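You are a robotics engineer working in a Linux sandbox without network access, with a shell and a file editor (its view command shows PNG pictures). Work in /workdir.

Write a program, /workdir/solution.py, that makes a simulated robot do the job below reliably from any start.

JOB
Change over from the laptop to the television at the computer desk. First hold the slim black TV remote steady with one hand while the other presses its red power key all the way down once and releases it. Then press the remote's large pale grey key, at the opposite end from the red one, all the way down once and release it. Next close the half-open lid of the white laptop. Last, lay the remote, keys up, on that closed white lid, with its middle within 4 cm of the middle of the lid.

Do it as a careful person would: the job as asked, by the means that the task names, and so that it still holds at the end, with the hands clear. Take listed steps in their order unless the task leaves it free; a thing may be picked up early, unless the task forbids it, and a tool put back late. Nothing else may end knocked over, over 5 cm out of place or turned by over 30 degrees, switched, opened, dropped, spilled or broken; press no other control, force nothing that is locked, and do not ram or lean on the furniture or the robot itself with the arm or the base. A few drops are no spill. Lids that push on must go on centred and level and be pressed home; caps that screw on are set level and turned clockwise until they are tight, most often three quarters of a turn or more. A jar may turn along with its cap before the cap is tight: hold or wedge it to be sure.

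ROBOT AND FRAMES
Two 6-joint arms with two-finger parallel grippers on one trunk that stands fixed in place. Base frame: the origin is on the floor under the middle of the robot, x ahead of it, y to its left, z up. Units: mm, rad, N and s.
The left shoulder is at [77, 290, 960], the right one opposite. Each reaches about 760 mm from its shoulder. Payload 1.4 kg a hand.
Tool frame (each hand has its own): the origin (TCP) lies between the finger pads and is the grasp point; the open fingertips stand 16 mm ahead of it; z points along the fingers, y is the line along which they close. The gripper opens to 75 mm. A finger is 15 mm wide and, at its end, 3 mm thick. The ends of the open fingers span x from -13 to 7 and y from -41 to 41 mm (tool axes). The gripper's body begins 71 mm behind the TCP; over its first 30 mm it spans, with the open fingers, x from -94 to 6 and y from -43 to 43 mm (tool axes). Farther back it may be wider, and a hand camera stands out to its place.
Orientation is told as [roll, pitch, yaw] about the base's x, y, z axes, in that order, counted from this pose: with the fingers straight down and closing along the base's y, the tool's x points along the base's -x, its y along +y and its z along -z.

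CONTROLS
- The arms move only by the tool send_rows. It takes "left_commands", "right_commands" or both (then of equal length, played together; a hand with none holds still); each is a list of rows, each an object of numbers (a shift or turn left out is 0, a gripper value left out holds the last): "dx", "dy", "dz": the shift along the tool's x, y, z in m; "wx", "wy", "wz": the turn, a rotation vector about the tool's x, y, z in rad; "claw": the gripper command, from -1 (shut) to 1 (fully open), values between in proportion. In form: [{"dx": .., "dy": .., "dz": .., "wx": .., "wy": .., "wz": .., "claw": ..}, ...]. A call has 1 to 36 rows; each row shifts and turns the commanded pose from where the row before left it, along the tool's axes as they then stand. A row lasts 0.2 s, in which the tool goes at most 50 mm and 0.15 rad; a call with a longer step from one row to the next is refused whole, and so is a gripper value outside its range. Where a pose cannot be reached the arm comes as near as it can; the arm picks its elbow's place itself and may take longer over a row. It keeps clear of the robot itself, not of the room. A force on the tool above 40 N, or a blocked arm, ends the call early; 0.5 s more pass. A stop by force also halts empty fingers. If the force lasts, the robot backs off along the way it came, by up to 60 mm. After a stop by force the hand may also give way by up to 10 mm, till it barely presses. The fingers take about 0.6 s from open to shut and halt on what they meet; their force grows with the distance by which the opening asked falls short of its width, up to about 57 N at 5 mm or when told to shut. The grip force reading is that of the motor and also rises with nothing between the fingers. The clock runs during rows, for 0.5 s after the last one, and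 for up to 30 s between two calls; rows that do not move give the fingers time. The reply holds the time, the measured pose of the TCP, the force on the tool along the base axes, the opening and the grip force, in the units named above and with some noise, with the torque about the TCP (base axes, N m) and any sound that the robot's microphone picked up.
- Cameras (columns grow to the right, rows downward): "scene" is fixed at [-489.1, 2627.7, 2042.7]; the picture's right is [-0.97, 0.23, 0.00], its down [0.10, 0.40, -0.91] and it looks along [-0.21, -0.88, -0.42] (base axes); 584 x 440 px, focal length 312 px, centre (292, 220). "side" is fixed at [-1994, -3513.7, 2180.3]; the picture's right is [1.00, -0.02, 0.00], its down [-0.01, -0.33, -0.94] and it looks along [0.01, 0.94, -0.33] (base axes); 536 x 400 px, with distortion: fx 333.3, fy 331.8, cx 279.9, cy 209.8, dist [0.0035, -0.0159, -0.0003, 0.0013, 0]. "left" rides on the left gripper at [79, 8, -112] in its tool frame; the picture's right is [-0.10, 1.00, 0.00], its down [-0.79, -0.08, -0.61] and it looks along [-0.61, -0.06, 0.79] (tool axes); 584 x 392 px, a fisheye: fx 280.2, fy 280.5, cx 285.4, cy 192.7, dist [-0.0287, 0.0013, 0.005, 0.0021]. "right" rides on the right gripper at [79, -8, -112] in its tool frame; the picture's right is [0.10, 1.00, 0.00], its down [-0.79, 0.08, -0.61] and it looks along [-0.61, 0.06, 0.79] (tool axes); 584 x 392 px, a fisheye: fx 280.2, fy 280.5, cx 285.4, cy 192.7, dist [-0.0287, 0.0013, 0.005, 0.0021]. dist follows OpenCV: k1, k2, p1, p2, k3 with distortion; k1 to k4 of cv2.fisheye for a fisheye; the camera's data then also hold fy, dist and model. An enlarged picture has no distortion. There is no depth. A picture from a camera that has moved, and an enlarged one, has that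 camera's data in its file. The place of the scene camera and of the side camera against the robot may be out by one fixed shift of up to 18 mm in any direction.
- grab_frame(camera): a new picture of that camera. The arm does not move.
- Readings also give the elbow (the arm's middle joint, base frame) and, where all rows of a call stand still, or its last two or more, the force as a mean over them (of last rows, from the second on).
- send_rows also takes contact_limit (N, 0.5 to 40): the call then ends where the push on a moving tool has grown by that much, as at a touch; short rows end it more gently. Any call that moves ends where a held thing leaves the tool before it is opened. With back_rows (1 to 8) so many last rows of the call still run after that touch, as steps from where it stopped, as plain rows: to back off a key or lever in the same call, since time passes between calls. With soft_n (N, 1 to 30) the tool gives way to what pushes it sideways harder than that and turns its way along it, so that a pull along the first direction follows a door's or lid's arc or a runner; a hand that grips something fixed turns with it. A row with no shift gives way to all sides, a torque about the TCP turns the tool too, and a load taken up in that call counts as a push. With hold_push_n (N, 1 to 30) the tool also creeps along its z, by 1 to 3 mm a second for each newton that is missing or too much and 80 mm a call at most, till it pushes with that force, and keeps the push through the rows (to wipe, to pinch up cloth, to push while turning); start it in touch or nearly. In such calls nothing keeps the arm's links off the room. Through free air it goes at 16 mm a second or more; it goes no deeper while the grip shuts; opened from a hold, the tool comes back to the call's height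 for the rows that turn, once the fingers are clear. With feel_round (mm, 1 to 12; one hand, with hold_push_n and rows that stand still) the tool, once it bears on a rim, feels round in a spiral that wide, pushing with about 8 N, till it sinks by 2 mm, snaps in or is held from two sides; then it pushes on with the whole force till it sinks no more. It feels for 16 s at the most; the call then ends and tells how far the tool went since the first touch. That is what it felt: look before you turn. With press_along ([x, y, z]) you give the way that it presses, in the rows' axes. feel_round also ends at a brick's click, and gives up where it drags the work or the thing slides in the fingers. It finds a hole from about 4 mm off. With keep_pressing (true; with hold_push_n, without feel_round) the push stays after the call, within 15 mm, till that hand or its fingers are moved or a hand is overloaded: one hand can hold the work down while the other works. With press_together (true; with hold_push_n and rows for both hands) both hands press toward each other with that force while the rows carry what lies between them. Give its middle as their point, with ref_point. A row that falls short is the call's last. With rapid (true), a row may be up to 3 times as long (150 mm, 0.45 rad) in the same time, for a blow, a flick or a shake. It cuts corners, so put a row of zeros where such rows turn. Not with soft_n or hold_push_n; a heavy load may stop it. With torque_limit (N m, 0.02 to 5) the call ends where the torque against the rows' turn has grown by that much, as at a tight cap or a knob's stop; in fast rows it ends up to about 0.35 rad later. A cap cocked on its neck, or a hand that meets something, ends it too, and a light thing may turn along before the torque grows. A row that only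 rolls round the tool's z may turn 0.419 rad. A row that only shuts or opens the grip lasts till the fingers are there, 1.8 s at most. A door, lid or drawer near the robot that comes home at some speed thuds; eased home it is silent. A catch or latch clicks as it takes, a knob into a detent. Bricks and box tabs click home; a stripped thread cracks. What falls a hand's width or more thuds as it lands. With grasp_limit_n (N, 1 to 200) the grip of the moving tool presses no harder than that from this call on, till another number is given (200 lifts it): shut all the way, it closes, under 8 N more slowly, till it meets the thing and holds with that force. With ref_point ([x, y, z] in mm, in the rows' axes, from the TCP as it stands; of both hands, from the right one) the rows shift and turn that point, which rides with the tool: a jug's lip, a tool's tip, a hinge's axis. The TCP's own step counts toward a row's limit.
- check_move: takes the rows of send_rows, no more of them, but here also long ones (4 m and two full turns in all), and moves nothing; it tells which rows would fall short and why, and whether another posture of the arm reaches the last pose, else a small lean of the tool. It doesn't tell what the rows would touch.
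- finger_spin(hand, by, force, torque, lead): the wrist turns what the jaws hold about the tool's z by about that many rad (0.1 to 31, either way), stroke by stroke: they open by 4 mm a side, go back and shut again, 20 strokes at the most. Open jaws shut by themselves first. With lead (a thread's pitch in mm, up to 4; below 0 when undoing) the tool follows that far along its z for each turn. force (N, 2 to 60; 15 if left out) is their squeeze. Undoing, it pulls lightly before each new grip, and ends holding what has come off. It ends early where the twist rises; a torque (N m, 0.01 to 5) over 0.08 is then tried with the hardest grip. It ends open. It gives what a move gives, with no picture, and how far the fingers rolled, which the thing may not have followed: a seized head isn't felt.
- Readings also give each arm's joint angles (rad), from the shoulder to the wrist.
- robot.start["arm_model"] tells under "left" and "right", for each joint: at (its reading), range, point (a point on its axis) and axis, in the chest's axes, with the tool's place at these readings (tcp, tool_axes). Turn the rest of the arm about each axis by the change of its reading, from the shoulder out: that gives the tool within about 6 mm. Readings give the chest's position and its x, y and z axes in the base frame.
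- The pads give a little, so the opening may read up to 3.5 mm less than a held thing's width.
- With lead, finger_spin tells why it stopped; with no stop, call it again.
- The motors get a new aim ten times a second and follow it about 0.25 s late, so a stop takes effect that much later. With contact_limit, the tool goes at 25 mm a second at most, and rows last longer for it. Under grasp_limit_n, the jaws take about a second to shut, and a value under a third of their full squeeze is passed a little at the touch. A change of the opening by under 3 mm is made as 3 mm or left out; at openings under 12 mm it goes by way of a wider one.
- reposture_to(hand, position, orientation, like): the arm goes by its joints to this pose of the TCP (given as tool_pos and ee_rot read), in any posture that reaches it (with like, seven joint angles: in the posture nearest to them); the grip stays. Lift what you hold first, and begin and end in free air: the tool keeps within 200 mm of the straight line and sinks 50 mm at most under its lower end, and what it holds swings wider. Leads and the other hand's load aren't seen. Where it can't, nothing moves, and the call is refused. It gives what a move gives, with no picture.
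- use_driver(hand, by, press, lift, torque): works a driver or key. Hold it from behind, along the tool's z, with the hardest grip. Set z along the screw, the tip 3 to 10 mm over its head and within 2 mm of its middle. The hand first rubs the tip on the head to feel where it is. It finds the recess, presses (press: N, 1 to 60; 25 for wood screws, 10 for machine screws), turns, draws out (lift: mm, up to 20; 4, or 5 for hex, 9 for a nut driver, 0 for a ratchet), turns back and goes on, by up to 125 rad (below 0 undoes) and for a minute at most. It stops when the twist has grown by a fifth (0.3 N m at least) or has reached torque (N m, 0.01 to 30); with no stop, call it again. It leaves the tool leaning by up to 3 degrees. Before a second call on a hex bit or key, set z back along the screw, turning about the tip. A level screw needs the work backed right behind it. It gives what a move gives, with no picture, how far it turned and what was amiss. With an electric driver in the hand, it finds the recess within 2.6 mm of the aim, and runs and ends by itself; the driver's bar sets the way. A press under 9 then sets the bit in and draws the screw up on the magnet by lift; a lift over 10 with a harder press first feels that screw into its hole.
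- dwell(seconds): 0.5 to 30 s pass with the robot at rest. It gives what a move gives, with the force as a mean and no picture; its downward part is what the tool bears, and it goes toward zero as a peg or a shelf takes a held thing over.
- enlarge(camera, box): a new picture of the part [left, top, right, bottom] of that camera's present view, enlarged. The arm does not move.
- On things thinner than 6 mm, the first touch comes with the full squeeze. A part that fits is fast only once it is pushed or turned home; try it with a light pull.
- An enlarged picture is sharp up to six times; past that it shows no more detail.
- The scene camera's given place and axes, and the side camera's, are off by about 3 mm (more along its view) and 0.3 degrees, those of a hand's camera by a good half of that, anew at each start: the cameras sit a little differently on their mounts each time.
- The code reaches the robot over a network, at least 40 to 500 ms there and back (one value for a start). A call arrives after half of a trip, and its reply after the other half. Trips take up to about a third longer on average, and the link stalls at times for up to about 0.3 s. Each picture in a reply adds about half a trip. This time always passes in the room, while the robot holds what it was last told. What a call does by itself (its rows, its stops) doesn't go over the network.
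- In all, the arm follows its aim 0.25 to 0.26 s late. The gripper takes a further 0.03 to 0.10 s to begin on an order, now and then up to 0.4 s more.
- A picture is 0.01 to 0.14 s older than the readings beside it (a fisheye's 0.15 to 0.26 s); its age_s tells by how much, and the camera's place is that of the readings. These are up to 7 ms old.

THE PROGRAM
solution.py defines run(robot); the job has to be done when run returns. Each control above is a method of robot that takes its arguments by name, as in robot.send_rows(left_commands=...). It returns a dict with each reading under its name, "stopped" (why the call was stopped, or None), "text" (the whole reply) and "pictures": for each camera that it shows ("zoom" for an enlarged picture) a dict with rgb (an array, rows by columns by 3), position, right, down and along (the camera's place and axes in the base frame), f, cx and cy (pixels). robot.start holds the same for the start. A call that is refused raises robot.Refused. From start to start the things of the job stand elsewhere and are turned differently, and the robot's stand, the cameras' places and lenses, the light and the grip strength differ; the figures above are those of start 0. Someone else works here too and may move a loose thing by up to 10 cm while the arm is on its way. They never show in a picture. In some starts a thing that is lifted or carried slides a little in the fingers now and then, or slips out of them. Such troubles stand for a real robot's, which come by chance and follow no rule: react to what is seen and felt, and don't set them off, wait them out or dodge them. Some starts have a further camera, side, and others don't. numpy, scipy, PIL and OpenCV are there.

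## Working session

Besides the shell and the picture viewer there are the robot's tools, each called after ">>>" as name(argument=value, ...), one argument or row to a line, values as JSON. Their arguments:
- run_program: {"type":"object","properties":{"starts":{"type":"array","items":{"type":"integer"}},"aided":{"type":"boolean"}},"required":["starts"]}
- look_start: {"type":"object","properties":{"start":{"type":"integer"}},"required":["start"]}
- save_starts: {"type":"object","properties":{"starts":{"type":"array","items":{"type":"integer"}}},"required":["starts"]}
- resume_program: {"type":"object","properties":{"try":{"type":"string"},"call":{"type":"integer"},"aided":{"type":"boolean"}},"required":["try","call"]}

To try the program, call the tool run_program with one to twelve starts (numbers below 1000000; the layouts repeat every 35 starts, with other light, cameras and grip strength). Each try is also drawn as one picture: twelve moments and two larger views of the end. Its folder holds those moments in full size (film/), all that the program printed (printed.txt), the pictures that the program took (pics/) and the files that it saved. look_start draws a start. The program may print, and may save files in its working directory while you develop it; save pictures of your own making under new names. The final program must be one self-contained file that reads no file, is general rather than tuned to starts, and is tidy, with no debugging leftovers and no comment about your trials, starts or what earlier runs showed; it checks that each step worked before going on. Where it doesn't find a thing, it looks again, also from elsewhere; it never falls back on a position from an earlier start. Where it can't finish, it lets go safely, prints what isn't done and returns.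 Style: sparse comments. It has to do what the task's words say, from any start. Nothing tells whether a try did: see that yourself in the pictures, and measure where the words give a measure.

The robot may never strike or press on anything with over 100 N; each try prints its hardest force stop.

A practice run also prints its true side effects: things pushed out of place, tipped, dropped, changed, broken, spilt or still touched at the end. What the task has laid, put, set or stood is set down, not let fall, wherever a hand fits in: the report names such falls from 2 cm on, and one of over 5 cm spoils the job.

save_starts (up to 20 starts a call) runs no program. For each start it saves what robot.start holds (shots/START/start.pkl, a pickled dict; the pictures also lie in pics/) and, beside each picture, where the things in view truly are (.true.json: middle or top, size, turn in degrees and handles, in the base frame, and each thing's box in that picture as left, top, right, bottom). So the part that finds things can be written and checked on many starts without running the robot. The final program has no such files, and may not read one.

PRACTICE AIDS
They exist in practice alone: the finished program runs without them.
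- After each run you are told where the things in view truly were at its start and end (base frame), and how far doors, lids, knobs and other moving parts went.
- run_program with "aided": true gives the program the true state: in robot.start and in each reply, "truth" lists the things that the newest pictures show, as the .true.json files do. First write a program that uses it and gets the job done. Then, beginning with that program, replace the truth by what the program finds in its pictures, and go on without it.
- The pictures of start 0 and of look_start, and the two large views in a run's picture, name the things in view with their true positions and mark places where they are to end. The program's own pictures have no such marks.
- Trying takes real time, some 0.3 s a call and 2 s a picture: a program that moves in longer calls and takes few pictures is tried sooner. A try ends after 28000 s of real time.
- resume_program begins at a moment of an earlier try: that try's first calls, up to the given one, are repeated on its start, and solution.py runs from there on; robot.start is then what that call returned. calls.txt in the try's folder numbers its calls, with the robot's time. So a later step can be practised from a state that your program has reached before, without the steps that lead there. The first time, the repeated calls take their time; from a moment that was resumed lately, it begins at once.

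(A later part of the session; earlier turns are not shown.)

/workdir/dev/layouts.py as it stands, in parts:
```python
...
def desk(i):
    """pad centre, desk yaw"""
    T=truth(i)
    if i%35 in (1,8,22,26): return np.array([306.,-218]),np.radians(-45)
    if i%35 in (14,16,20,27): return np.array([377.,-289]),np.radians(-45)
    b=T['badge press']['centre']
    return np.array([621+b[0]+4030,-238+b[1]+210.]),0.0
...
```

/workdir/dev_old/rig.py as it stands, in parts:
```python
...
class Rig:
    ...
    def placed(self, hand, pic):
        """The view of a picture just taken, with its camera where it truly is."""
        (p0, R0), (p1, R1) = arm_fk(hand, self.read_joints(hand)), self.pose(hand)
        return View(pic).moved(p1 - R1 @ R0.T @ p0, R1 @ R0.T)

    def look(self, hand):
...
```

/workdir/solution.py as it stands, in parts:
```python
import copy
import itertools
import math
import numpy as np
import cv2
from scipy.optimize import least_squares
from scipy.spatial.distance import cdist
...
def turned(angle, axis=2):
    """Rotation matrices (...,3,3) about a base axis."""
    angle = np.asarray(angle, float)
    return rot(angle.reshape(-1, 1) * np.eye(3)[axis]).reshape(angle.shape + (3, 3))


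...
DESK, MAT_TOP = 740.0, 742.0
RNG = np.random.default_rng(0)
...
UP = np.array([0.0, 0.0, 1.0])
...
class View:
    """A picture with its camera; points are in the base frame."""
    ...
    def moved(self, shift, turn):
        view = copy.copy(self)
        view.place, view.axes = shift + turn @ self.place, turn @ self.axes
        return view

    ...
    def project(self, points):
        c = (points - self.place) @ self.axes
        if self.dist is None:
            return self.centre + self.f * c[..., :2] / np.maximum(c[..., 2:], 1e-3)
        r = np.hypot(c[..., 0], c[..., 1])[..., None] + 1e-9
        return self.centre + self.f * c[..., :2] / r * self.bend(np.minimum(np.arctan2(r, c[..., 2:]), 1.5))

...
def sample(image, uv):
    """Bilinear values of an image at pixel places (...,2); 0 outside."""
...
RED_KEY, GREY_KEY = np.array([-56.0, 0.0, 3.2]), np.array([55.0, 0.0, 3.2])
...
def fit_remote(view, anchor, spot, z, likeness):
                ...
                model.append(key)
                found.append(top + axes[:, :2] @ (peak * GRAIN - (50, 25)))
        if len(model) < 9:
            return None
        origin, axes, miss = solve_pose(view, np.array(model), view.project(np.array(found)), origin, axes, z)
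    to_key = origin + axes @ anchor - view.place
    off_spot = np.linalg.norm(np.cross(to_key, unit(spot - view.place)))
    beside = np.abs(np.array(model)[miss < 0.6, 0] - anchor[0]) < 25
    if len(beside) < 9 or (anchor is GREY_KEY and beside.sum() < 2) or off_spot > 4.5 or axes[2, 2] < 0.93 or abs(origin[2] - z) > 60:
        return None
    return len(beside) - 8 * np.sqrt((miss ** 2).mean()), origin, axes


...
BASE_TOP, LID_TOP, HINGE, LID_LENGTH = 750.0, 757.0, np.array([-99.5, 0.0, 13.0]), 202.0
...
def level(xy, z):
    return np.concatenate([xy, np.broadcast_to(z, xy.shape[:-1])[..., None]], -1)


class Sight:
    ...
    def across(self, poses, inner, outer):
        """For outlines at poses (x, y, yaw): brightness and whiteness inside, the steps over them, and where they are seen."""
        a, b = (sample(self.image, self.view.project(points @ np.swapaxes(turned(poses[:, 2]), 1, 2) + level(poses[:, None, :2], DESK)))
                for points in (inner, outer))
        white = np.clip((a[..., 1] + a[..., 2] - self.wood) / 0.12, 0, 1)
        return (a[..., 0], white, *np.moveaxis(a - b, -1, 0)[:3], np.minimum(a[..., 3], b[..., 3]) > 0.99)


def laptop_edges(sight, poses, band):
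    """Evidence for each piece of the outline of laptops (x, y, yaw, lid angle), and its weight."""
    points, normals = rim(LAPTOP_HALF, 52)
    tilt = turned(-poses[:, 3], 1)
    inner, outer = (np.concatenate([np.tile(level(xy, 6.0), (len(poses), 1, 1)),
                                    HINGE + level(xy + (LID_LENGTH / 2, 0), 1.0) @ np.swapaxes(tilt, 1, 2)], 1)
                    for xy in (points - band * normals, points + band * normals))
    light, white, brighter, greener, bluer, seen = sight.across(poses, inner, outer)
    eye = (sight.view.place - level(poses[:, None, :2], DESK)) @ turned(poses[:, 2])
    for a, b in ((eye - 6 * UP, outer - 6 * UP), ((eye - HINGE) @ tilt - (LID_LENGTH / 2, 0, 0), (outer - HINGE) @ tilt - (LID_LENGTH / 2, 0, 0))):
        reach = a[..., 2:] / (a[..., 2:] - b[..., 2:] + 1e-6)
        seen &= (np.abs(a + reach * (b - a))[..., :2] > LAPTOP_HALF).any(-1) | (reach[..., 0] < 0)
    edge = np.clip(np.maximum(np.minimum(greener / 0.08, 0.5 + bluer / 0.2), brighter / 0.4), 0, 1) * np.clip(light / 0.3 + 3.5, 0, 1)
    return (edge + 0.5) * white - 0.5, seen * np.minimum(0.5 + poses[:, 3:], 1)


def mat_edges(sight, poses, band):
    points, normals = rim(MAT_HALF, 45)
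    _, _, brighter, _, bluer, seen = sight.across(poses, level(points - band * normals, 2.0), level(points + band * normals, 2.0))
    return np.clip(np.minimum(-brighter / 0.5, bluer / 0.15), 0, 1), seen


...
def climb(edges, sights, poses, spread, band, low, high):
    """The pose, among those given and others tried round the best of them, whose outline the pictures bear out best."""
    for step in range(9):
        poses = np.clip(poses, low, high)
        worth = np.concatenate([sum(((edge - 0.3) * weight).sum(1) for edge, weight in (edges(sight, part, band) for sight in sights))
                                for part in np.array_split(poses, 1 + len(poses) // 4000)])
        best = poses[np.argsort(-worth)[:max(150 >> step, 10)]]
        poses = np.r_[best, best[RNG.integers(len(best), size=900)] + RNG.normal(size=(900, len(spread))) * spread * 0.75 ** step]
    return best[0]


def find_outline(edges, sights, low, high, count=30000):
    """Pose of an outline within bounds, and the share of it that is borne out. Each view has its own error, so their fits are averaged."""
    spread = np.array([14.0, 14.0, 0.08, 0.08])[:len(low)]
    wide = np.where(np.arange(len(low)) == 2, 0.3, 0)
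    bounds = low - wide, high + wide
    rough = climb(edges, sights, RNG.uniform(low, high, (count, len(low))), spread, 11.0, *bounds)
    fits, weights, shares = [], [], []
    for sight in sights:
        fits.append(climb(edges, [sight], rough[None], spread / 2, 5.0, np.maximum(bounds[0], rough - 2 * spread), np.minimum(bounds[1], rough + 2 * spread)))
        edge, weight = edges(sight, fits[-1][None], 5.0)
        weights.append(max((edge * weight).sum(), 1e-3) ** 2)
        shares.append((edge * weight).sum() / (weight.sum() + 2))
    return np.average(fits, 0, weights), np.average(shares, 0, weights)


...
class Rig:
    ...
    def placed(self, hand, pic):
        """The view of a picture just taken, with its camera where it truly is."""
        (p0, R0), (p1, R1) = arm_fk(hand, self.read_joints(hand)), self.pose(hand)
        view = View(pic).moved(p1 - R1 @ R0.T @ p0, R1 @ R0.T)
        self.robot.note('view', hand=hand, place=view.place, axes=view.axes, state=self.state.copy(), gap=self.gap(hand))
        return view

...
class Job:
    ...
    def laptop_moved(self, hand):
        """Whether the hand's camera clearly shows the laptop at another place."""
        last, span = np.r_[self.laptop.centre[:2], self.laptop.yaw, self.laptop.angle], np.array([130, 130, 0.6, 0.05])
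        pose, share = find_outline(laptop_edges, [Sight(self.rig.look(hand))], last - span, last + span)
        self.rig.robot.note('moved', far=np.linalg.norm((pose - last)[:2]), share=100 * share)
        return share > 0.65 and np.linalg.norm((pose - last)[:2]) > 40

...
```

>>> run_program(
  starts=[149,187,115,112,110,122,106,127,113,131,156,132],
)

```text
start 149: the program ran to its end; ended at 510 s after 243 calls; force stops 0; side effects: none; picture: runs/033_start149/film.png
truly, at the start (base frame, mm): tv remote middle [611.0, -117.0, 751.0], turned 36.0 degrees; badge press middle [-3930.0, -60.0, 895.0], turned 90.0 degrees; white laptop lid middle [613.0, 227.0, 823.0], turned to 44.7 degrees (shut 0.0, open 110.0); white laptop middle [612.0, 196.0, 745.0], turned 7.0 degrees
truly, at the end (base frame, mm): tv remote middle [609.0, 189.0, 765.0], turned -48.0 degrees; badge press middle [-3930.0, -60.0, 895.0], turned 90.0 degrees; tv remote power key middle [651.0, 227.0, 775.0], slid to -0.0 (shut 0.0, open 2.0); tv remote source key middle [568.0, 152.0, 775.0], slid to -0.0 (shut 0.0, open 2.0); white laptop lid middle [617.0, 197.0, 754.0], turned to -0.0 degrees (shut 0.0, open 110.0); white laptop middle [612.0, 196.0, 745.0], turned 8.0 degrees
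truly, parts that move: white laptop lid turns from 0 (shut) to 110 (open) degrees: 44.7 at the start, -0 to 44.7 on the way, -0 at the end; tv remote power key slides from 0 (shut) to 2 (open) mm: -0 at the start, -0 to 2 on the way, -0 at the end; tv remote source key slides from 0 (shut) to 2 (open) mm: -0 at the start, -0 to 2 on the way, -0 at the end
arranged at [603. -86. 760.] -57

start 187: the program ran to its end; ended at 535 s after 291 calls; force stops 0; side effects: none; picture: runs/033_start187/film.png
truly, at the start (base frame, mm): tv remote middle [620.0, -111.0, 751.0], turned 116.0 degrees; badge press middle [-3930.0, -160.0, 895.0], turned 90.0 degrees; white laptop lid middle [610.0, 159.0, 823.0], turned to 44.7 degrees (shut 0.0, open 110.0); white laptop middle [623.0, 131.0, 745.0], turned 33.0 degrees
truly, at the end (base frame, mm): tv remote middle [628.0, 128.0, 765.0], turned -46.0 degrees; badge press middle [-3930.0, -160.0, 895.0], turned 90.0 degrees; tv remote power key middle [668.0, 167.0, 775.0], slid to -0.0 (shut 0.0, open 2.0); tv remote source key middle [588.0, 90.0, 775.0], slid to -0.0 (shut 0.0, open 2.0); white laptop lid middle [627.0, 134.0, 754.0], turned to -0.0 degrees (shut 0.0, open 110.0); white laptop middle [623.0, 131.0, 745.0], turned 34.0 degrees
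truly, parts that move: white laptop lid turns from 0 (shut) to 110 (open) degrees: 44.7 at the start, -0 to 44.7 on the way, -0 at the end; tv remote power key slides from 0 (shut) to 2 (open) mm: -0 at the start, -0 to 2 on the way, -0 at the end; tv remote source key slides from 0 (shut) to 2 (open) mm: -0 at the start, -0 to 2 on the way, -0 at the end
arranged at [ 650. -151.  761.] 86

start 115: the program ran to its end; ended at 392 s after 202 calls; force stops 0; side effects: none; picture: runs/033_start115/film.png
truly, at the start (base frame, mm): tv remote middle [550.0, -82.0, 751.0], turned 138.0 degrees; badge press middle [-3980.0, -110.0, 895.0], turned 90.0 degrees; white laptop lid middle [583.0, 238.0, 823.0], turned to 44.7 degrees (shut 0.0, open 110.0); white laptop middle [576.0, 208.0, 745.0], turned -4.0 degrees
truly, at the end (base frame, mm): tv remote middle [574.0, 204.0, 765.0], turned -178.0 degrees; badge press middle [-3980.0, -110.0, 895.0], turned 90.0 degrees; tv remote power key middle [576.0, 148.0, 775.0], slid to -0.0 (shut 0.0, open 2.0); tv remote source key middle [571.0, 259.0, 775.0], slid to -0.0 (shut 0.0, open 2.0); white laptop lid middle [581.0, 208.0, 754.0], turned to -0.0 degrees (shut 0.0, open 110.0); white laptop middle [576.0, 208.0, 745.0], turned -4.0 degrees
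truly, parts that move: white laptop lid turns from 0 (shut) to 110 (open) degrees: 44.7 at the start, -0 to 44.7 on the way, -0 at the end; tv remote power key slides from 0 (shut) to 2 (open) mm: -0 at the start, -0 to 2 on the way, -0 at the end; tv remote source key slides from 0 (shut) to 2 (open) mm: -0 at the start, -0 to 2 on the way, -0 at the end
arranged at [ 568. -205.  761.] 48

start 112: the program ran to its end; ended at 386 s after 208 calls; force stops 0; side effects: none; picture: runs/033_start112/film.png
truly, at the start (base frame, mm): tv remote middle [533.0, -132.0, 751.0], turned 85.0 degrees; badge press middle [-3980.0, -110.0, 895.0], turned 90.0 degrees; tv remote power key middle [477.0, -128.0, 760.0], slid to -0.0 (shut 0.0, open 2.0); white laptop lid middle [593.0, 203.0, 823.0], turned to 44.7 degrees (shut 0.0, open 110.0); white laptop middle [571.0, 224.0, 745.0], turned -125.0 degrees
truly, at the end (base frame, mm): tv remote middle [572.0, 218.0, 765.0], turned -179.0 degrees; badge press middle [-3980.0, -110.0, 895.0], turned 90.0 degrees; tv remote power key middle [573.0, 162.0, 775.0], slid to -0.0 (shut 0.0, open 2.0); tv remote source key middle [571.0, 273.0, 775.0], slid to -0.0 (shut 0.0, open 2.0); white laptop lid middle [569.0, 220.0, 754.0], turned to -0.0 degrees (shut 0.0, open 110.0); white laptop middle [571.0, 224.0, 745.0], turned -125.0 degrees
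truly, parts that move: tv remote power key slides from 0 (shut) to 2 (open) mm: -0 at the start, -0 to 2 on the way, -0 at the end; white laptop lid turns from 0 (shut) to 110 (open) degrees: 44.7 at the start, -0 to 44.7 on the way, -0 at the end; tv remote source key slides from 0 (shut) to 2 (open) mm: -0 at the start, -0 to 2 on the way, -0 at the end
arranged at [ 572. -127.  760.] 131

start 110: the program ran to its end; ended at 384 s after 213 calls; force stops 0; side effects: none; picture: runs/033_start110/film.png
truly, at the start (base frame, mm): tv remote middle [607.0, -172.0, 751.0], turned 106.0 degrees; badge press middle [-3980.0, -210.0, 895.0], turned 90.0 degrees; white laptop lid middle [608.0, 219.0, 823.0], turned to 44.7 degrees (shut 0.0, open 110.0); white laptop middle [603.0, 189.0, 745.0], turned 0.0 degrees; earbud case middle [560.0, 390.0, 760.0], turned -70.0 degrees
truly, at the end (base frame, mm): tv remote middle [600.0, 198.0, 765.0], turned -167.0 degrees; badge press middle [-3980.0, -210.0, 895.0], turned 90.0 degrees; tv remote power key middle [613.0, 144.0, 775.0], slid to -0.0 (shut 0.0, open 2.0); tv remote source key middle [588.0, 252.0, 775.0], slid to -0.0 (shut 0.0, open 2.0); white laptop lid middle [608.0, 189.0, 754.0], turned to -0.0 degrees (shut 0.0, open 110.0); white laptop middle [603.0, 189.0, 745.0], turned 0.0 degrees; earbud case middle [560.0, 390.0, 760.0], turned -70.0 degrees
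truly, parts that move: white laptop lid turns from 0 (shut) to 110 (open) degrees: 44.7 at the start, -0 to 44.7 on the way, -0 at the end; tv remote power key slides from 0 (shut) to 2 (open) mm: -0 at the start, -0 to 2 on the way, -0 at the end; tv remote source key slides from 0 (shut) to 2 (open) mm: -0 at the start, -0 to 2 on the way, -0 at the end
arranged at [ 572. -197.  761.] 51

start 122: the program ran to its end; ended at 496 s after 240 calls; force stops 0; side effects: none; picture: runs/033_start122/film.png
truly, at the start (base frame, mm): tv remote middle [540.0, -153.0, 751.0], turned 116.0 degrees; badge press middle [-3980.0, -110.0, 895.0], turned 90.0 degrees; white laptop lid middle [600.0, 249.0, 823.0], turned to 44.7 degrees (shut 0.0, open 110.0); white laptop middle [586.0, 222.0, 745.0], turned -17.0 degrees
truly, at the end (base frame, mm): tv remote middle [585.0, 235.0, 765.0], turned -167.0 degrees; badge press middle [-3980.0, -110.0, 895.0], turned 90.0 degrees; tv remote power key middle [597.0, 180.0, 775.0], slid to -0.0 (shut 0.0, open 2.0); tv remote source key middle [573.0, 288.0, 775.0], slid to -0.0 (shut 0.0, open 2.0); white laptop lid middle [591.0, 221.0, 754.0], turned to -0.0 degrees (shut 0.0, open 110.0); white laptop middle [586.0, 222.0, 745.0], turned -17.0 degrees
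truly, parts that move: white laptop lid turns from 0 (shut) to 110 (open) degrees: 44.7 at the start, -0 to 44.7 on the way, -0 at the end; tv remote power key slides from 0 (shut) to 2 (open) mm: -0 at the start, -0 to 2 on the way, -0 at the end; tv remote source key slides from 0 (shut) to 2 (open) mm: -0 at the start, -0 to 2 on the way, -0 at the end
arranged at [ 586. -161.  761.] 74

start 106: the program ran to its end; ended at 325 s after 162 calls; force stops 0; side effects: none; picture: runs/033_start106/film.png
truly, at the start (base frame, mm): tv remote middle [341.0, -153.0, 751.0], turned 80.0 degrees; badge press middle [-2964.0, 3089.0, 895.0], turned 45.0 degrees; tv remote power key middle [286.0, -143.0, 760.0], slid to -0.0 (shut 0.0, open 2.0); tv remote source key middle [395.0, -163.0, 760.0], slid to -0.0 (shut 0.0, open 2.0); white laptop lid middle [518.0, 124.0, 823.0], turned to 44.7 degrees (shut 0.0, open 110.0); white laptop middle [497.0, 101.0, 745.0], turned -33.0 degrees; black bottle cap middle [422.0, -269.0, 981.0], turned -45.0 degrees; clear sports bottle middle [422.0, -269.0, 856.0], turned -45.0 degrees; grey mouse pad middle [306.0, -218.0, 741.0], turned -47.0 degrees; computer mouse middle [269.0, -269.0, 760.0], turned -45.0 degrees; monitor power key middle [537.0, -301.0, 806.0], slid to -0.0 (shut 0.0, open 2.0); black charger middle [497.0, -298.0, 756.0], turned -35.0 degrees; small grey cup middle [492.0, -421.0, 765.0], turned -45.0 degrees; tied charging lead middle [591.0, -308.0, 751.0], turned 41.0 degrees; monitor middle [740.0, -120.0, 943.0], turned -133.0 degrees
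truly, at the end (base frame, mm): tv remote middle [503.0, 100.0, 765.0], turned 119.0 degrees; badge press middle [-2964.0, 3089.0, 895.0], turned 45.0 degrees; tv remote power key middle [454.0, 73.0, 775.0], slid to -0.0 (shut 0.0, open 2.0); tv remote source key middle [551.0, 127.0, 775.0], slid to -0.0 (shut 0.0, open 2.0); white laptop lid middle [501.0, 99.0, 754.0], turned to -0.0 degrees (shut 0.0, open 110.0); white laptop middle [497.0, 101.0, 745.0], turned -33.0 degrees; black bottle cap middle [422.0, -269.0, 981.0], turned -45.0 degrees; clear sports bottle middle [422.0, -269.0, 856.0], turned -45.0 degrees; computer mouse middle [269.0, -269.0, 760.0], turned -45.0 degrees; grey mouse pad middle [306.0, -218.0, 741.0], turned -47.0 degrees; black charger middle [496.0, -298.0, 756.0], turned -35.0 degrees; small grey cup middle [492.0, -421.0, 765.0], turned -45.0 degrees; crumpled tissue middle [290.0, -597.0, 746.0], its own corners [[189.0, -529.0, 744.0], [252.0, -709.0, 740.0], [393.0, -662.0, 742.0], [328.0, -484.0, 750.0]], 97% lying open
truly, parts that move: tv remote power key slides from 0 (shut) to 2 (open) mm: -0 at the start, -0 to 2 on the way, -0 at the end; tv remote source key slides from 0 (shut) to 2 (open) mm: -0 at the start, -0 to 2 on the way, -0 at the end; white laptop lid turns from 0 (shut) to 110 (open) degrees: 44.7 at the start, -0 to 44.7 on the way, -0 at the end; monitor power key slides from 0 (shut) to 2 (open) mm: -0 at the start, -0 to -0 on the way, -0 at the end

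start 127: the program ran to its end; ended at 372 s after 159 calls; force stops 0; side effects: none; picture: runs/033_start127/film.png
truly, at the start (base frame, mm): tv remote middle [301.0, -145.0, 751.0], turned 45.0 degrees; tv remote power key middle [261.0, -105.0, 760.0], slid to -0.0 (shut 0.0, open 2.0); tv remote source key middle [339.0, -184.0, 760.0], slid to -0.0 (shut 0.0, open 2.0); white laptop lid middle [490.0, 125.0, 823.0], turned to 44.7 degrees (shut 0.0, open 110.0); white laptop middle [465.0, 108.0, 745.0], turned -47.0 degrees; black bottle cap middle [422.0, -269.0, 981.0], turned -45.0 degrees; clear sports bottle middle [422.0, -269.0, 856.0], turned -45.0 degrees; grey mouse pad middle [306.0, -218.0, 741.0], turned -47.0 degrees; computer mouse middle [269.0, -269.0, 760.0], turned -45.0 degrees; black charger middle [497.0, -298.0, 756.0], turned -35.0 degrees; small grey cup middle [492.0, -421.0, 765.0], turned -45.0 degrees; tied charging lead middle [591.0, -308.0, 751.0], turned 41.0 degrees
truly, at the end (base frame, mm): tv remote middle [470.0, 111.0, 765.0], turned 120.0 degrees; tv remote power key middle [422.0, 83.0, 775.0], slid to -0.0 (shut 0.0, open 2.0); tv remote source key middle [518.0, 138.0, 775.0], slid to -0.0 (shut 0.0, open 2.0); white laptop lid middle [468.0, 105.0, 754.0], turned to -0.0 degrees (shut 0.0, open 110.0); white laptop middle [465.0, 108.0, 745.0], turned -47.0 degrees; black bottle cap middle [422.0, -268.0, 981.0], turned -45.0 degrees; clear sports bottle middle [422.0, -268.0, 856.0], turned -45.0 degrees; computer mouse middle [269.0, -268.0, 760.0], turned -45.0 degrees; grey mouse pad middle [306.0, -218.0, 741.0], turned -47.0 degrees; black charger middle [497.0, -298.0,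 756.0], turned -35.0 degrees; small grey cup middle [492.0, -421.0, 765.0], turned -45.0 degrees; crumpled tissue middle [290.0, -597.0, 746.0], its own corners [[189.0, -529.0, 744.0], [252.0, -709.0, 740.0], [393.0, -662.0, 742.0], [328.0, -484.0, 750.0]], 97% lying open
truly, parts that move: tv remote power key slides from 0 (shut) to 2 (open) mm: -0 at the start, -0 to 2 on the way, -0 at the end; tv remote source key slides from 0 (shut) to 2 (open) mm: -0 at the start, -0 to 2 on the way, -0 at the end; white laptop lid turns from 0 (shut) to 110 (open) degrees: 44.7 at the start, -0 to 44.7 on the way, -0 at the end; monitor power key slides from 0 (shut) to 2 (open) mm: -0 at the start, -0 to -0 on the way, -0 at the end

start 113: the program ran to its end; ended at 305 s after 156 calls; force stops 0; side effects: none; picture: runs/033_start113/film.png
truly, at the start (base frame, mm): tv remote middle [296.0, -87.0, 751.0], turned 18.0 degrees; badge press middle [-2964.0, 3089.0, 895.0], turned 45.0 degrees; tv remote power key middle [279.0, -34.0, 760.0], slid to -0.0 (shut 0.0, open 2.0); tv remote source key middle [313.0, -139.0, 760.0], slid to -0.0 (shut 0.0, open 2.0); white laptop lid middle [483.0, 159.0, 823.0], turned to 44.7 degrees (shut 0.0, open 110.0); white laptop middle [498.0, 132.0, 745.0], turned 39.0 degrees; black bottle cap middle [422.0, -269.0, 981.0], turned -45.0 degrees; clear sports bottle middle [422.0, -269.0, 856.0], turned -45.0 degrees; grey mouse pad middle [306.0, -218.0, 741.0], turned -47.0 degrees; computer mouse middle [269.0, -269.0, 760.0], turned -45.0 degrees; monitor power key middle [537.0, -301.0, 806.0], slid to -0.0 (shut 0.0, open 2.0); black charger middle [497.0, -298.0, 756.0], turned -35.0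 degrees; small grey cup middle [492.0, -421.0, 765.0], turned -45.0 degrees; tied charging lead middle [591.0, -308.0, 751.0], turned 41.0 degrees; monitor middle [740.0, -120.0, 943.0], turned -133.0 degrees
truly, at the end (base frame, mm): tv remote middle [502.0, 131.0, 765.0], turned 118.0 degrees; badge press middle [-2964.0, 3089.0, 895.0], turned 45.0 degrees; tv remote power key middle [452.0, 104.0, 775.0], slid to -0.0 (shut 0.0, open 2.0); tv remote source key middle [550.0, 157.0, 775.0], slid to -0.0 (shut 0.0, open 2.0); white laptop lid middle [502.0, 136.0, 754.0], turned to -0.0 degrees (shut 0.0, open 110.0); white laptop middle [498.0, 132.0, 745.0], turned 39.0 degrees; black bottle cap middle [422.0, -269.0, 981.0], turned -45.0 degrees; clear sports bottle middle [422.0, -269.0, 856.0], turned -45.0 degrees; computer mouse middle [269.0, -269.0, 760.0], turned -45.0 degrees; grey mouse pad middle [306.0, -218.0, 741.0], turned -47.0 degrees; black charger middle [497.0, -298.0, 756.0], turned -35.0 degrees; small grey cup middle [492.0, -421.0, 765.0], turned -45.0 degrees; crumpled tissue middle [290.0, -597.0, 746.0], its own corners [[189.0, -529.0, 744.0], [252.0, -709.0, 740.0], [393.0, -662.0, 742.0], [328.0, -484.0, 750.0]], 97% lying open
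truly, parts that move: tv remote power key slides from 0 (shut) to 2 (open) mm: -0 at the start, -0 to 2 on the way, -0 at the end; tv remote source key slides from 0 (shut) to 2 (open) mm: -0 at the start, -0 to 2 on the way, -0 at the end; white laptop lid turns from 0 (shut) to 110 (open) degrees: 44.7 at the start, -0 to 44.7 on the way, -0 at the end; monitor power key slides from 0 (shut) to 2 (open) mm: -0 at the start, -0 to -0 on the way, -0 at the end

start 131: the program ran to its end; ended at 330 s after 165 calls; force stops 0; side effects: none; picture: runs/033_start131/film.png
truly, at the start (base frame, mm): tv remote middle [292.0, -101.0, 751.0], turned 45.0 degrees; tv remote power key middle [253.0, -61.0, 760.0], slid to -0.0 (shut 0.0, open 2.0); tv remote source key middle [331.0, -140.0, 760.0], slid to -0.0 (shut 0.0, open 2.0); white laptop lid middle [563.0, 136.0, 823.0], turned to 44.7 degrees (shut 0.0, open 110.0); white laptop middle [536.0, 120.0, 745.0], turned -51.0 degrees; black bottle cap middle [422.0, -269.0, 981.0], turned -45.0 degrees; clear sports bottle middle [422.0, -269.0, 856.0], turned -45.0 degrees; grey mouse pad middle [306.0, -218.0, 741.0], turned -47.0 degrees; computer mouse middle [269.0, -269.0, 760.0], turned -45.0 degrees; monitor power key middle [537.0, -301.0, 806.0], slid to -0.0 (shut 0.0, open 2.0); black charger middle [497.0, -298.0, 756.0], turned -35.0 degrees; small grey cup middle [492.0, -421.0, 765.0], turned -45.0 degrees; tied charging lead middle [591.0, -308.0, 751.0], turned 41.0 degrees; monitor middle [740.0, -120.0, 943.0], turned -133.0 degrees
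truly, at the end (base frame, mm): tv remote middle [546.0, 120.0, 765.0], turned 133.0 degrees; tv remote power key middle [505.0, 82.0, 775.0], slid to -0.0 (shut 0.0, open 2.0); tv remote source key middle [586.0, 158.0, 775.0], slid to -0.0 (shut 0.0, open 2.0); white laptop lid middle [539.0, 117.0, 754.0], turned to -0.0 degrees (shut 0.0, open 110.0); white laptop middle [536.0, 120.0, 745.0], turned -51.0 degrees; black bottle cap middle [422.0, -268.0, 981.0], turned -45.0 degrees; clear sports bottle middle [422.0, -268.0, 856.0], turned -45.0 degrees; computer mouse middle [269.0, -269.0, 760.0], turned -45.0 degrees; grey mouse pad middle [306.0, -218.0, 741.0], turned -47.0 degrees; black charger middle [497.0, -298.0, 756.0], turned -35.0 degrees; small grey cup middle [492.0, -421.0, 765.0], turned -45.0 degrees; crumpled tissue middle [290.0, -597.0, 746.0], its own corners [[189.0, -529.0, 744.0], [252.0, -709.0, 740.0], [393.0, -662.0, 742.0], [328.0, -484.0, 750.0]], 97% lying open; tied charging lead middle [591.0, -308.0, 751.0], turned 41.0 degrees
truly, parts that move: tv remote power key slides from 0 (shut) to 2 (open) mm: -0 at the start, -0 to 2 on the way, -0 at the end; tv remote source key slides from 0 (shut) to 2 (open) mm: -0 at the start, -0 to 2 on the way, -0 at the end; white laptop lid turns from 0 (shut) to 110 (open) degrees: 44.7 at the start, -0 to 44.7 on the way, -0 at the end; monitor power key slides from 0 (shut) to 2 (open) mm: -0 at the start, -0 to -0 on the way, -0 at the end

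start 156: the program ran to its end; ended at 303 s after 155 calls; force stops 0; side effects: none; picture: runs/033_start156/film.png
truly, at the start (base frame, mm): tv remote middle [379.0, -211.0, 751.0], turned 65.0 degrees; badge press middle [-2893.0, 3018.0, 895.0], turned 45.0 degrees; tv remote power key middle [328.0, -187.0, 760.0], slid to -0.0 (shut 0.0, open 2.0); tv remote source key middle [429.0, -234.0, 760.0], slid to -0.0 (shut 0.0, open 2.0); white laptop lid middle [532.0, -14.0, 823.0], turned to 44.7 degrees (shut 0.0, open 110.0); white laptop middle [556.0, 6.0, 745.0], turned 139.0 degrees; black bottle cap middle [492.0, -339.0, 981.0], turned -45.0 degrees; computer mouse middle [340.0, -339.0, 760.0], turned -45.0 degrees; grey mouse pad middle [377.0, -289.0, 741.0], turned -47.0 degrees; clear sports bottle middle [492.0, -339.0, 856.0], turned -45.0 degrees; black charger middle [567.0, -369.0, 756.0], turned -35.0 degrees
truly, at the end (base frame, mm): tv remote middle [558.0, 8.0, 765.0], turned -115.0 degrees; badge press middle [-2893.0, 3018.0, 895.0], turned 45.0 degrees; tv remote power key middle [609.0, -16.0, 775.0], slid to -0.0 (shut 0.0, open 2.0); tv remote source key middle [508.0, 31.0, 775.0], slid to -0.0 (shut 0.0, open 2.0); white laptop lid middle [552.0, 9.0, 754.0], turned to -0.0 degrees (shut 0.0, open 110.0); white laptop middle [556.0, 6.0, 745.0], turned 139.0 degrees; black bottle cap middle [492.0, -339.0, 981.0], turned -45.0 degrees; clear sports bottle middle [492.0, -339.0, 856.0], turned -45.0 degrees; computer mouse middle [340.0, -339.0, 760.0], turned -45.0 degrees; grey mouse pad middle [377.0, -289.0, 741.0], turned -47.0 degrees; black charger middle [567.0, -369.0, 756.0], turned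 -35.0 degrees
truly, parts that move: tv remote power key slides from 0 (shut) to 2 (open) mm: -0 at the start, -0 to 2 on the way, -0 at the end; tv remote source key slides from 0 (shut) to 2 (open) mm: -0 at the start, -0 to 2 on the way, -0 at the end; white laptop lid turns from 0 (shut) to 110 (open) degrees: 44.7 at the start, -0 to 44.7 on the way, -0 at the end; monitor power key slides from 0 (shut) to 2 (open) mm: -0 at the start, -0 to -0 on the way, -0 at the end

start 132: the program ran to its end; ended at 312 s after 169 calls; force stops 0; side effects: none; picture: runs/033_start132/film.png
truly, at the start (base frame, mm): tv remote middle [373.0, -114.0, 751.0], turned 47.0 degrees; badge press middle [-2893.0, 3018.0, 895.0], turned 45.0 degrees; tv remote power key middle [332.0, -75.0, 760.0], slid to -0.0 (shut 0.0, open 2.0); tv remote source key middle [413.0, -151.0, 760.0], slid to -0.0 (shut 0.0, open 2.0); white laptop lid middle [601.0, 56.0, 823.0], turned to 44.7 degrees (shut 0.0, open 110.0); white laptop middle [576.0, 38.0, 745.0], turned -46.0 degrees; black bottle cap middle [492.0, -339.0, 981.0], turned -45.0 degrees; grey mouse pad middle [377.0, -289.0, 741.0], turned -47.0 degrees; clear sports bottle middle [492.0, -339.0, 856.0], turned -45.0 degrees; computer mouse middle [340.0, -339.0, 760.0], turned -45.0 degrees; black charger middle [567.0, -369.0, 756.0], turned -35.0 degrees
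truly, at the end (base frame, mm): tv remote middle [574.0, 46.0, 765.0], turned -169.0 degrees; badge press middle [-2893.0, 3018.0, 895.0], turned 45.0 degrees; tv remote power key middle [584.0, -9.0, 775.0], slid to -0.0 (shut 0.0, open 2.0); tv remote source key middle [564.0, 100.0, 775.0], slid to -0.0 (shut 0.0, open 2.0); white laptop lid middle [579.0, 35.0, 754.0], turned to -0.0 degrees (shut 0.0, open 110.0); white laptop middle [576.0, 38.0, 745.0], turned -46.0 degrees; black bottle cap middle [492.0, -339.0, 981.0], turned -45.0 degrees; clear sports bottle middle [492.0, -339.0, 856.0], turned -45.0 degrees; computer mouse middle [340.0, -339.0, 760.0], turned -45.0 degrees; grey mouse pad middle [377.0, -289.0, 741.0], turned -47.0 degrees; black charger middle [567.0, -369.0, 756.0], turned -35.0 degrees
truly, parts that move: tv remote power key slides from 0 (shut) to 2 (open) mm: -0 at the start, -0 to 2 on the way, -0 at the end; tv remote source key slides from 0 (shut) to 2 (open) mm: -0 at the start, -0 to 2 on the way, -0 at the end; white laptop lid turns from 0 (shut) to 110 (open) degrees: 44.7 at the start, -0 to 44.7 on the way, -0 at the end; monitor power key slides from 0 (shut) to 2 (open) mm: -0 at the start, -0 to -0 on the way, -0 at the end
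```

```bash
cd /workdir; cat dev/rep.py; python3 dev/rep.py 033 | cut -c1-330; for d in runs/033_*; do echo -n "$d: "; tr '\n' ' ' < $d/printed.txt; echo; done
```

```text
"""Compact report of runs: clicks per press, sounds, stops, plans, least room."""
import sys,glob
src=open('/workdir/dev/audit.py').read();exec(src[:src.index("if __name__")])
for pat in sys.argv[1:]:
  for d in sorted(glob.glob('/workdir/runs/'+pat+'*')):
    run=d.split('/')[-1];L=pickle.load(open(d+'/log.pkl','rb'));o=[];n=0;c=0
    for name,kw,r in L:
        if name=='note':
            if kw=='plan': o.append('P%s%d%d'%(r['plan'][0][0],bool(r['plan'][2]),r['plan'][3]) if r['plan'] else 'NONE')
            if kw=='press': o.append('key%d@%d/%d'%(r['room'],r['tilt'],r['reach']))
            if kw=='down+': o.append('(%.0f %.0f %.0f)'%tuple(r['at']))
            if kw=='up': o.append('x%d'%(r['clicks']-c));c=r['clicks']
            if kw=='lid': o.append('lid'+r['hand'][0])
            if kw=='moved': o.append('mv%d/%d%%'%(r['far'],r['share']))
            if kw=='lay': o.append('lay'+(r['hand'] or '-')[0])
            if kw=='off': o.append('off%d'%r['off'])
            if kw=='spot' and r['pose'] is None: o.append('?')
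            if kw=='shape' and r['share']<62: o.append('%s%d%%'%(r['name'],r['share']))
            continue
        n+=name!='start';t=r.get('text','')
        if r.get('stopped'): o.append('[%d STOP %s]'%(n,r['stopped'][:40]))
        o+=['[%d %s]'%(n,l[7:]) for l in t.split('\n') if l.startswith('heard') and 'click' not in l]
        if 'out of reach' in t: o.append('[%d reach]'%n)
    low,out=audit(run);print(run,*o,'|',' '.join('%s%d'%(k[0],v) for k,v in low.items()),*out[:4],open(d+'/printed.txt').read().strip())
033_start106 Pr10 Pl01 ? key36@8/241 (-1 -0 -3) x1 ? key47@8/351 (0 1 -2) x1 lidl mv6/61% ? off300 layl off6 | m19 b30 l25 a37 
033_start110 Pr10 Pl01 Pr10 Pl01 ? key32@8/427 (-1 -0 -3) x1 key47@8/455 (1 0 -3) x1 lidl mv2/65% off373 layl ? ? ? ? ? ? off9 | m35 b69 l45 a36 arranged at [ 572. -197.  761.] 51
033_start112 Pr10 Pl01 ? Pl11 ? ? ? key34@8/441 (-0 -3 -3) x1 key40@8/482 (1 1 -1) x1 lidl mv6/82% off369 layl off4 | m57 b118 l11 a21 97l:lid11(row2/5,b28) 98l:lid10(row2/5,b28) 99l:lid11(row0/9,b28) arranged at [ 572. -127.  760.] 131
033_start113 Pl10 Pl01 ? key35@8/242 (0 -0 -2) x1 ? key38@8/356 (0 -0 -2) x1 lidl mv4/61% off327 layl off9 | m36 b43 l12 a35 
033_start115 ? ? ? Pr10 Pl01 ? Pr10 [90 STOP stopped in row 5 (right hand): the held ] Pl01 ? key47@8/432 (-1 0 -3) x1 key47@8/459 (0 -1 -3) x1 lidl mv5/65% [156 thud] off397 layl ? ? ? ? ? ? ? off5 | m36 b120 l70 a44 arranged at [ 568. -205.  761.] 48
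033_start122 Pr10 Pl01 ? Pr10 Pl01 Pr10 Pl01 ? key44@8/440 (-1 0 -4) x1 key47@8/475 (-0 0 -5) x1 lidl mv4/63% off380 layl ? ? ? off10 | m30 b90 l75 a48 arranged at [ 586. -161.  761.] 74
033_start127 ? ? ? Pr10 Pl01 ? key36@8/244 (-0 -0 -2) x1 key47@8/353 (-1 1 -2) x1 lidl mv15/53% [115 thud] ? off285 layl off9 | m21 b41 l19 a38 
033_start131 ? ? Pr10 Pl01 ? key37@8/239 (-1 -1 -2) x1 ? key47@7/355 (-1 1 -0) x1 lidl mv6/64% ? off336 layl off12 | m31 b50 l20 a38 
033_start132 Pr10 Pl01 Pl01 ? key28@8/159 (-0 -1 0) x1 ? key47@8/262 (0 1 -1) x1 lidl mv14/49% ? off414 layl ? ? ? off1 | m32 b65 l31 a26 
033_start149 Pl10 ? Pr01 Pl10 Pr01 key35@17/587 (-1 -0 -1) x1 key47@8/505 (1 0 -5) x1 lidl mv15/60% off283 layr ? ? ? ? ? ? off47 layl off11 | m89 b159 l10 a32 82l:lid9(row4/5,b28) 84l:lid11(row1/5,b28) arranged at [603. -86. 760.] -57
033_start156 Pr10 Pl01 ? key37@8/350 (0 1 -2) x1 key46@8/326 (0 -0 -2) x1 lidl mv6/69% off233 layr off7 | m23 b53 l60 a33 
033_start187 Pr10 Pr01 Pr10 Pl01 ? NONE NONE NONE Pr10 Pr01 ? key34@27/630 (0 0 -4) x1 key47@8/490 (0 1 -6) x1 lidl mv5/86% off290 layr ? ? ? ? ? ? off23 layr ? ? ? ? off8 | m26 b94 l19 a35 arranged at [ 650. -151.  761.] 86
runs/033_start106: 
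runs/033_start110: arranged at [ 572. -197.  761.] 51 
runs/033_start112: arranged at [ 572. -127.  760.] 131 
runs/033_start113: 
runs/033_start115: arranged at [ 568. -205.  761.] 48 
runs/033_start122: arranged at [ 586. -161.  761.] 74 
runs/033_start127: 
runs/033_start131: 
runs/033_start132: 
runs/033_start149: arranged at [603. -86. 760.] -57 
runs/033_start156: 
runs/033_start187: arranged at [ 650. -151.  761.] 86 
```

```bash
cd /workdir && mkdir -p dev_old/dev_033 && cp dev/*.py dev_old/dev_033/ && python3 - <<'E'
def edit(name,pairs):
    p='/workdir/dev/%s.py'%name;s=open(p).read()
    for a,b in pairs:
        assert s.count(a)==1,(name,a,s.count(a))
        s=s.replace(a,b)
    open(p,'w').write(s)
edit('base',[('''import copy
import itertools
import math
import numpy as np
import cv2
''','''"""Changes over from the laptop to the television: red key (remote held), grey key, lid shut, remote onto the lid.

The hand cameras find the remote, the laptop and the mat. The lying remote also serves as a target from which the
joints' offsets are learnt, and all moves are planned in joint space round boxes that stand for the things on the desk.
"""
import copy
import itertools
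import math

import cv2
import numpy as np
''')])
edit('outline',[('''        a, b = (sample(self.image, self.view.project(points @ np.swapaxes(turned(poses[:, 2]), 1, 2) + level(poses[:, None, :2], DESK)))
                for points in (inner, outer))
''','''        turns, origins = np.swapaxes(turned(poses[:, 2]), 1, 2), level(poses[:, None, :2], DESK)
        a, b = (sample(self.image, self.view.project(origins + points @ turns)) for points in (inner, outer))
'''),
('''    for a, b in ((eye - 6 * UP, outer - 6 * UP), ((eye - HINGE) @ tilt - (LID_LENGTH / 2, 0, 0), (outer - HINGE) @ tilt - (LID_LENGTH / 2, 0, 0))):
''','''    to_base = [points - 6 * UP for points in (eye, outer)]
    to_lid = [(points - HINGE) @ tilt - (LID_LENGTH / 2, 0, 0) for points in (eye, outer)]
    for a, b in (to_base, to_lid):
'''),
('''    edge = np.clip(np.maximum(np.minimum(greener / 0.08, 0.5 + bluer / 0.2), brighter / 0.4), 0, 1) * np.clip(light / 0.3 + 3.5, 0, 1)
''','''    step = np.maximum(np.minimum(greener / 0.08, 0.5 + bluer / 0.2), brighter / 0.4)
    edge = np.clip(step, 0, 1) * np.clip(light / 0.3 + 3.5, 0, 1)
'''),
('''    _, _, brighter, _, bluer, seen = sight.across(poses, level(points - band * normals, 2.0), level(points + band * normals, 2.0))
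''','''    inner, outer = level(points - band * normals, 2.0), level(points + band * normals, 2.0)
    _, _, brighter, _, bluer, seen = sight.across(poses, inner, outer)
'''),
('''    for step in range(9):
        poses = np.clip(poses, low, high)
        worth = np.concatenate([sum(((edge - 0.3) * weight).sum(1) for edge, weight in (edges(sight, part, band) for sight in sights))
                                for part in np.array_split(poses, 1 + len(poses) // 4000)])
        best = poses[np.argsort(-worth)[:max(150 >> step, 10)]]
        poses = np.r_[best, best[RNG.integers(len(best), size=900)] + RNG.normal(size=(900, len(spread))) * spread * 0.75 ** step]
''','''    def support(part):
        return sum(((edge - 0.3) * weight).sum(1) for edge, weight in (edges(sight, part, band) for sight in sights))

    for step in range(9):
        poses = np.clip(poses, low, high)
        worth = np.concatenate([support(part) for part in np.array_split(poses, 1 + len(poses) // 4000)])
        best = poses[np.argsort(-worth)[:max(150 >> step, 10)]]
        parents = best[RNG.integers(len(best), size=900)]
        poses = np.r_[best, parents + RNG.normal(size=parents.shape) * spread * 0.75 ** step]
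'''),
('''    """Pose of an outline within bounds, and the share of it that is borne out. Each view has its own error, so their fits are averaged."""
''','''    """Pose of an outline within bounds, averaged over the views' own fits, and the share of it that is borne out."""
'''),
('''    fits, weights, shares = [], [], []
    for sight in sights:
        fits.append(climb(edges, [sight], rough[None], spread / 2, 5.0, np.maximum(bounds[0], rough - 2 * spread), np.minimum(bounds[1], rough + 2 * spread)))
''','''    bounds = np.maximum(bounds[0], rough - 2 * spread), np.minimum(bounds[1], rough + 2 * spread)
    fits, weights, shares = [], [], []
    for sight in sights:
        fits.append(climb(edges, [sight], rough[None], spread / 2, 5.0, *bounds))
'''),
])
edit('remote',[('''    if len(beside) < 9 or (anchor is GREY_KEY and beside.sum() < 2) or off_spot > 4.5 or axes[2, 2] < 0.93 or abs(origin[2] - z) > 60:
        return None
''','''    if len(beside) < 9 or (anchor is GREY_KEY and beside.sum() < 2):
        return None
    if off_spot > 4.5 or axes[2, 2] < 0.93 or abs(origin[2] - z) > 60:
        return None
''')])
edit('job',[("return share > 0.65 and","return share > 0.5 and")])
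E
cat > final.py <<'E'
import re
s=''.join(open('/workdir/dev/%s.py'%n).read() for n in 'base cam remote laptop outline rig job'.split())
s=''.join(l for l in s.splitlines(True) if not re.match(r'\s*self\.(rig\.)?robot\.note\(',l))
s=s.replace('''        view = View(pic).moved(p1 - R1 @ R0.T @ p0, R1 @ R0.T)
        return view
''','''        return View(pic).moved(p1 - R1 @ R0.T @ p0, R1 @ R0.T)
''')
open('/workdir/solution.py','w').write(s)
E
python3 final.py && python3 -m py_compile solution.py && wc solution.py && grep -n "note(\|pickle\|open(" solution.py; awk 'length>128 {print FILENAME":"NR": "length": "$0}' solution.py; python3 - <<'E'
import ast,re,collections
src=open('/workdir/solution.py').read();T=ast.parse(src)
words=collections.Counter(re.findall(r'\w+',src))
for n in ast.walk(T):
    if isinstance(n,(ast.FunctionDef,ast.ClassDef)) and words[n.name]<2: print('unused def',n.name)
    if isinstance(n,ast.FunctionDef):
        st={x.id for x in ast.walk(n) if isinstance(x,ast.Name) and isinstance(x.ctx,ast.Store)}|{a.arg for a in n.args.args}
        ld={x.id for x in ast.walk(n) if isinstance(x,ast.Name) and isinstance(x.ctx,ast.Load)}
        if st-ld-{'_','self'}: print(n.name,'unused',st-ld-{'_'})
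for n in T.body:
    if isinstance(n,ast.Assign):
        for x in ast.walk(n.targets[0]):
            if isinstance(x,ast.Name) and words[x.id]<2: print('unused const',x.id)
E
```

```text
 1354  8663 67322 solution.py
solution.py:697: 131:         return self.placed(hand, self.robot.enlarge(camera=hand, box=[u - half, v - half, u + half, v + half])['pictures']['zoom'])
solution.py:922: 132:                 if np.abs(np.r_[self.remote[0] - planned[0], 110 * wrap(heading(self.remote[1]) - heading(planned[1]))]).max() > 22:
solution.py:980: 129:         """Lifts the held remote a little, takes it to a place, turning it by so much, and sets it down; True if it got there."""
solution.py:1103: 132:         az, tilt, roll = grid(np.radians(np.arange(-70, 71, 20)), np.radians((8, 18, 28, 38)), np.radians(np.arange(-120, 121, 30)))
solution.py:1158: 135:             worths = self.hold_worths(holder, place, axes, best + effort, 18) - effort - 3 * ~direct[holder] - self.whim(len(HOLDS[0]))
solution.py:1259: 133:         worth = np.minimum(room, 35) - 0.05 * np.abs(u) + 0.15 * (r - 165) - 8 * tilt - np.abs(roll) - np.abs(az) + self.whim(len(u))
key_spots unused {'n'}
unused def run
press unused {'origin'}
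```

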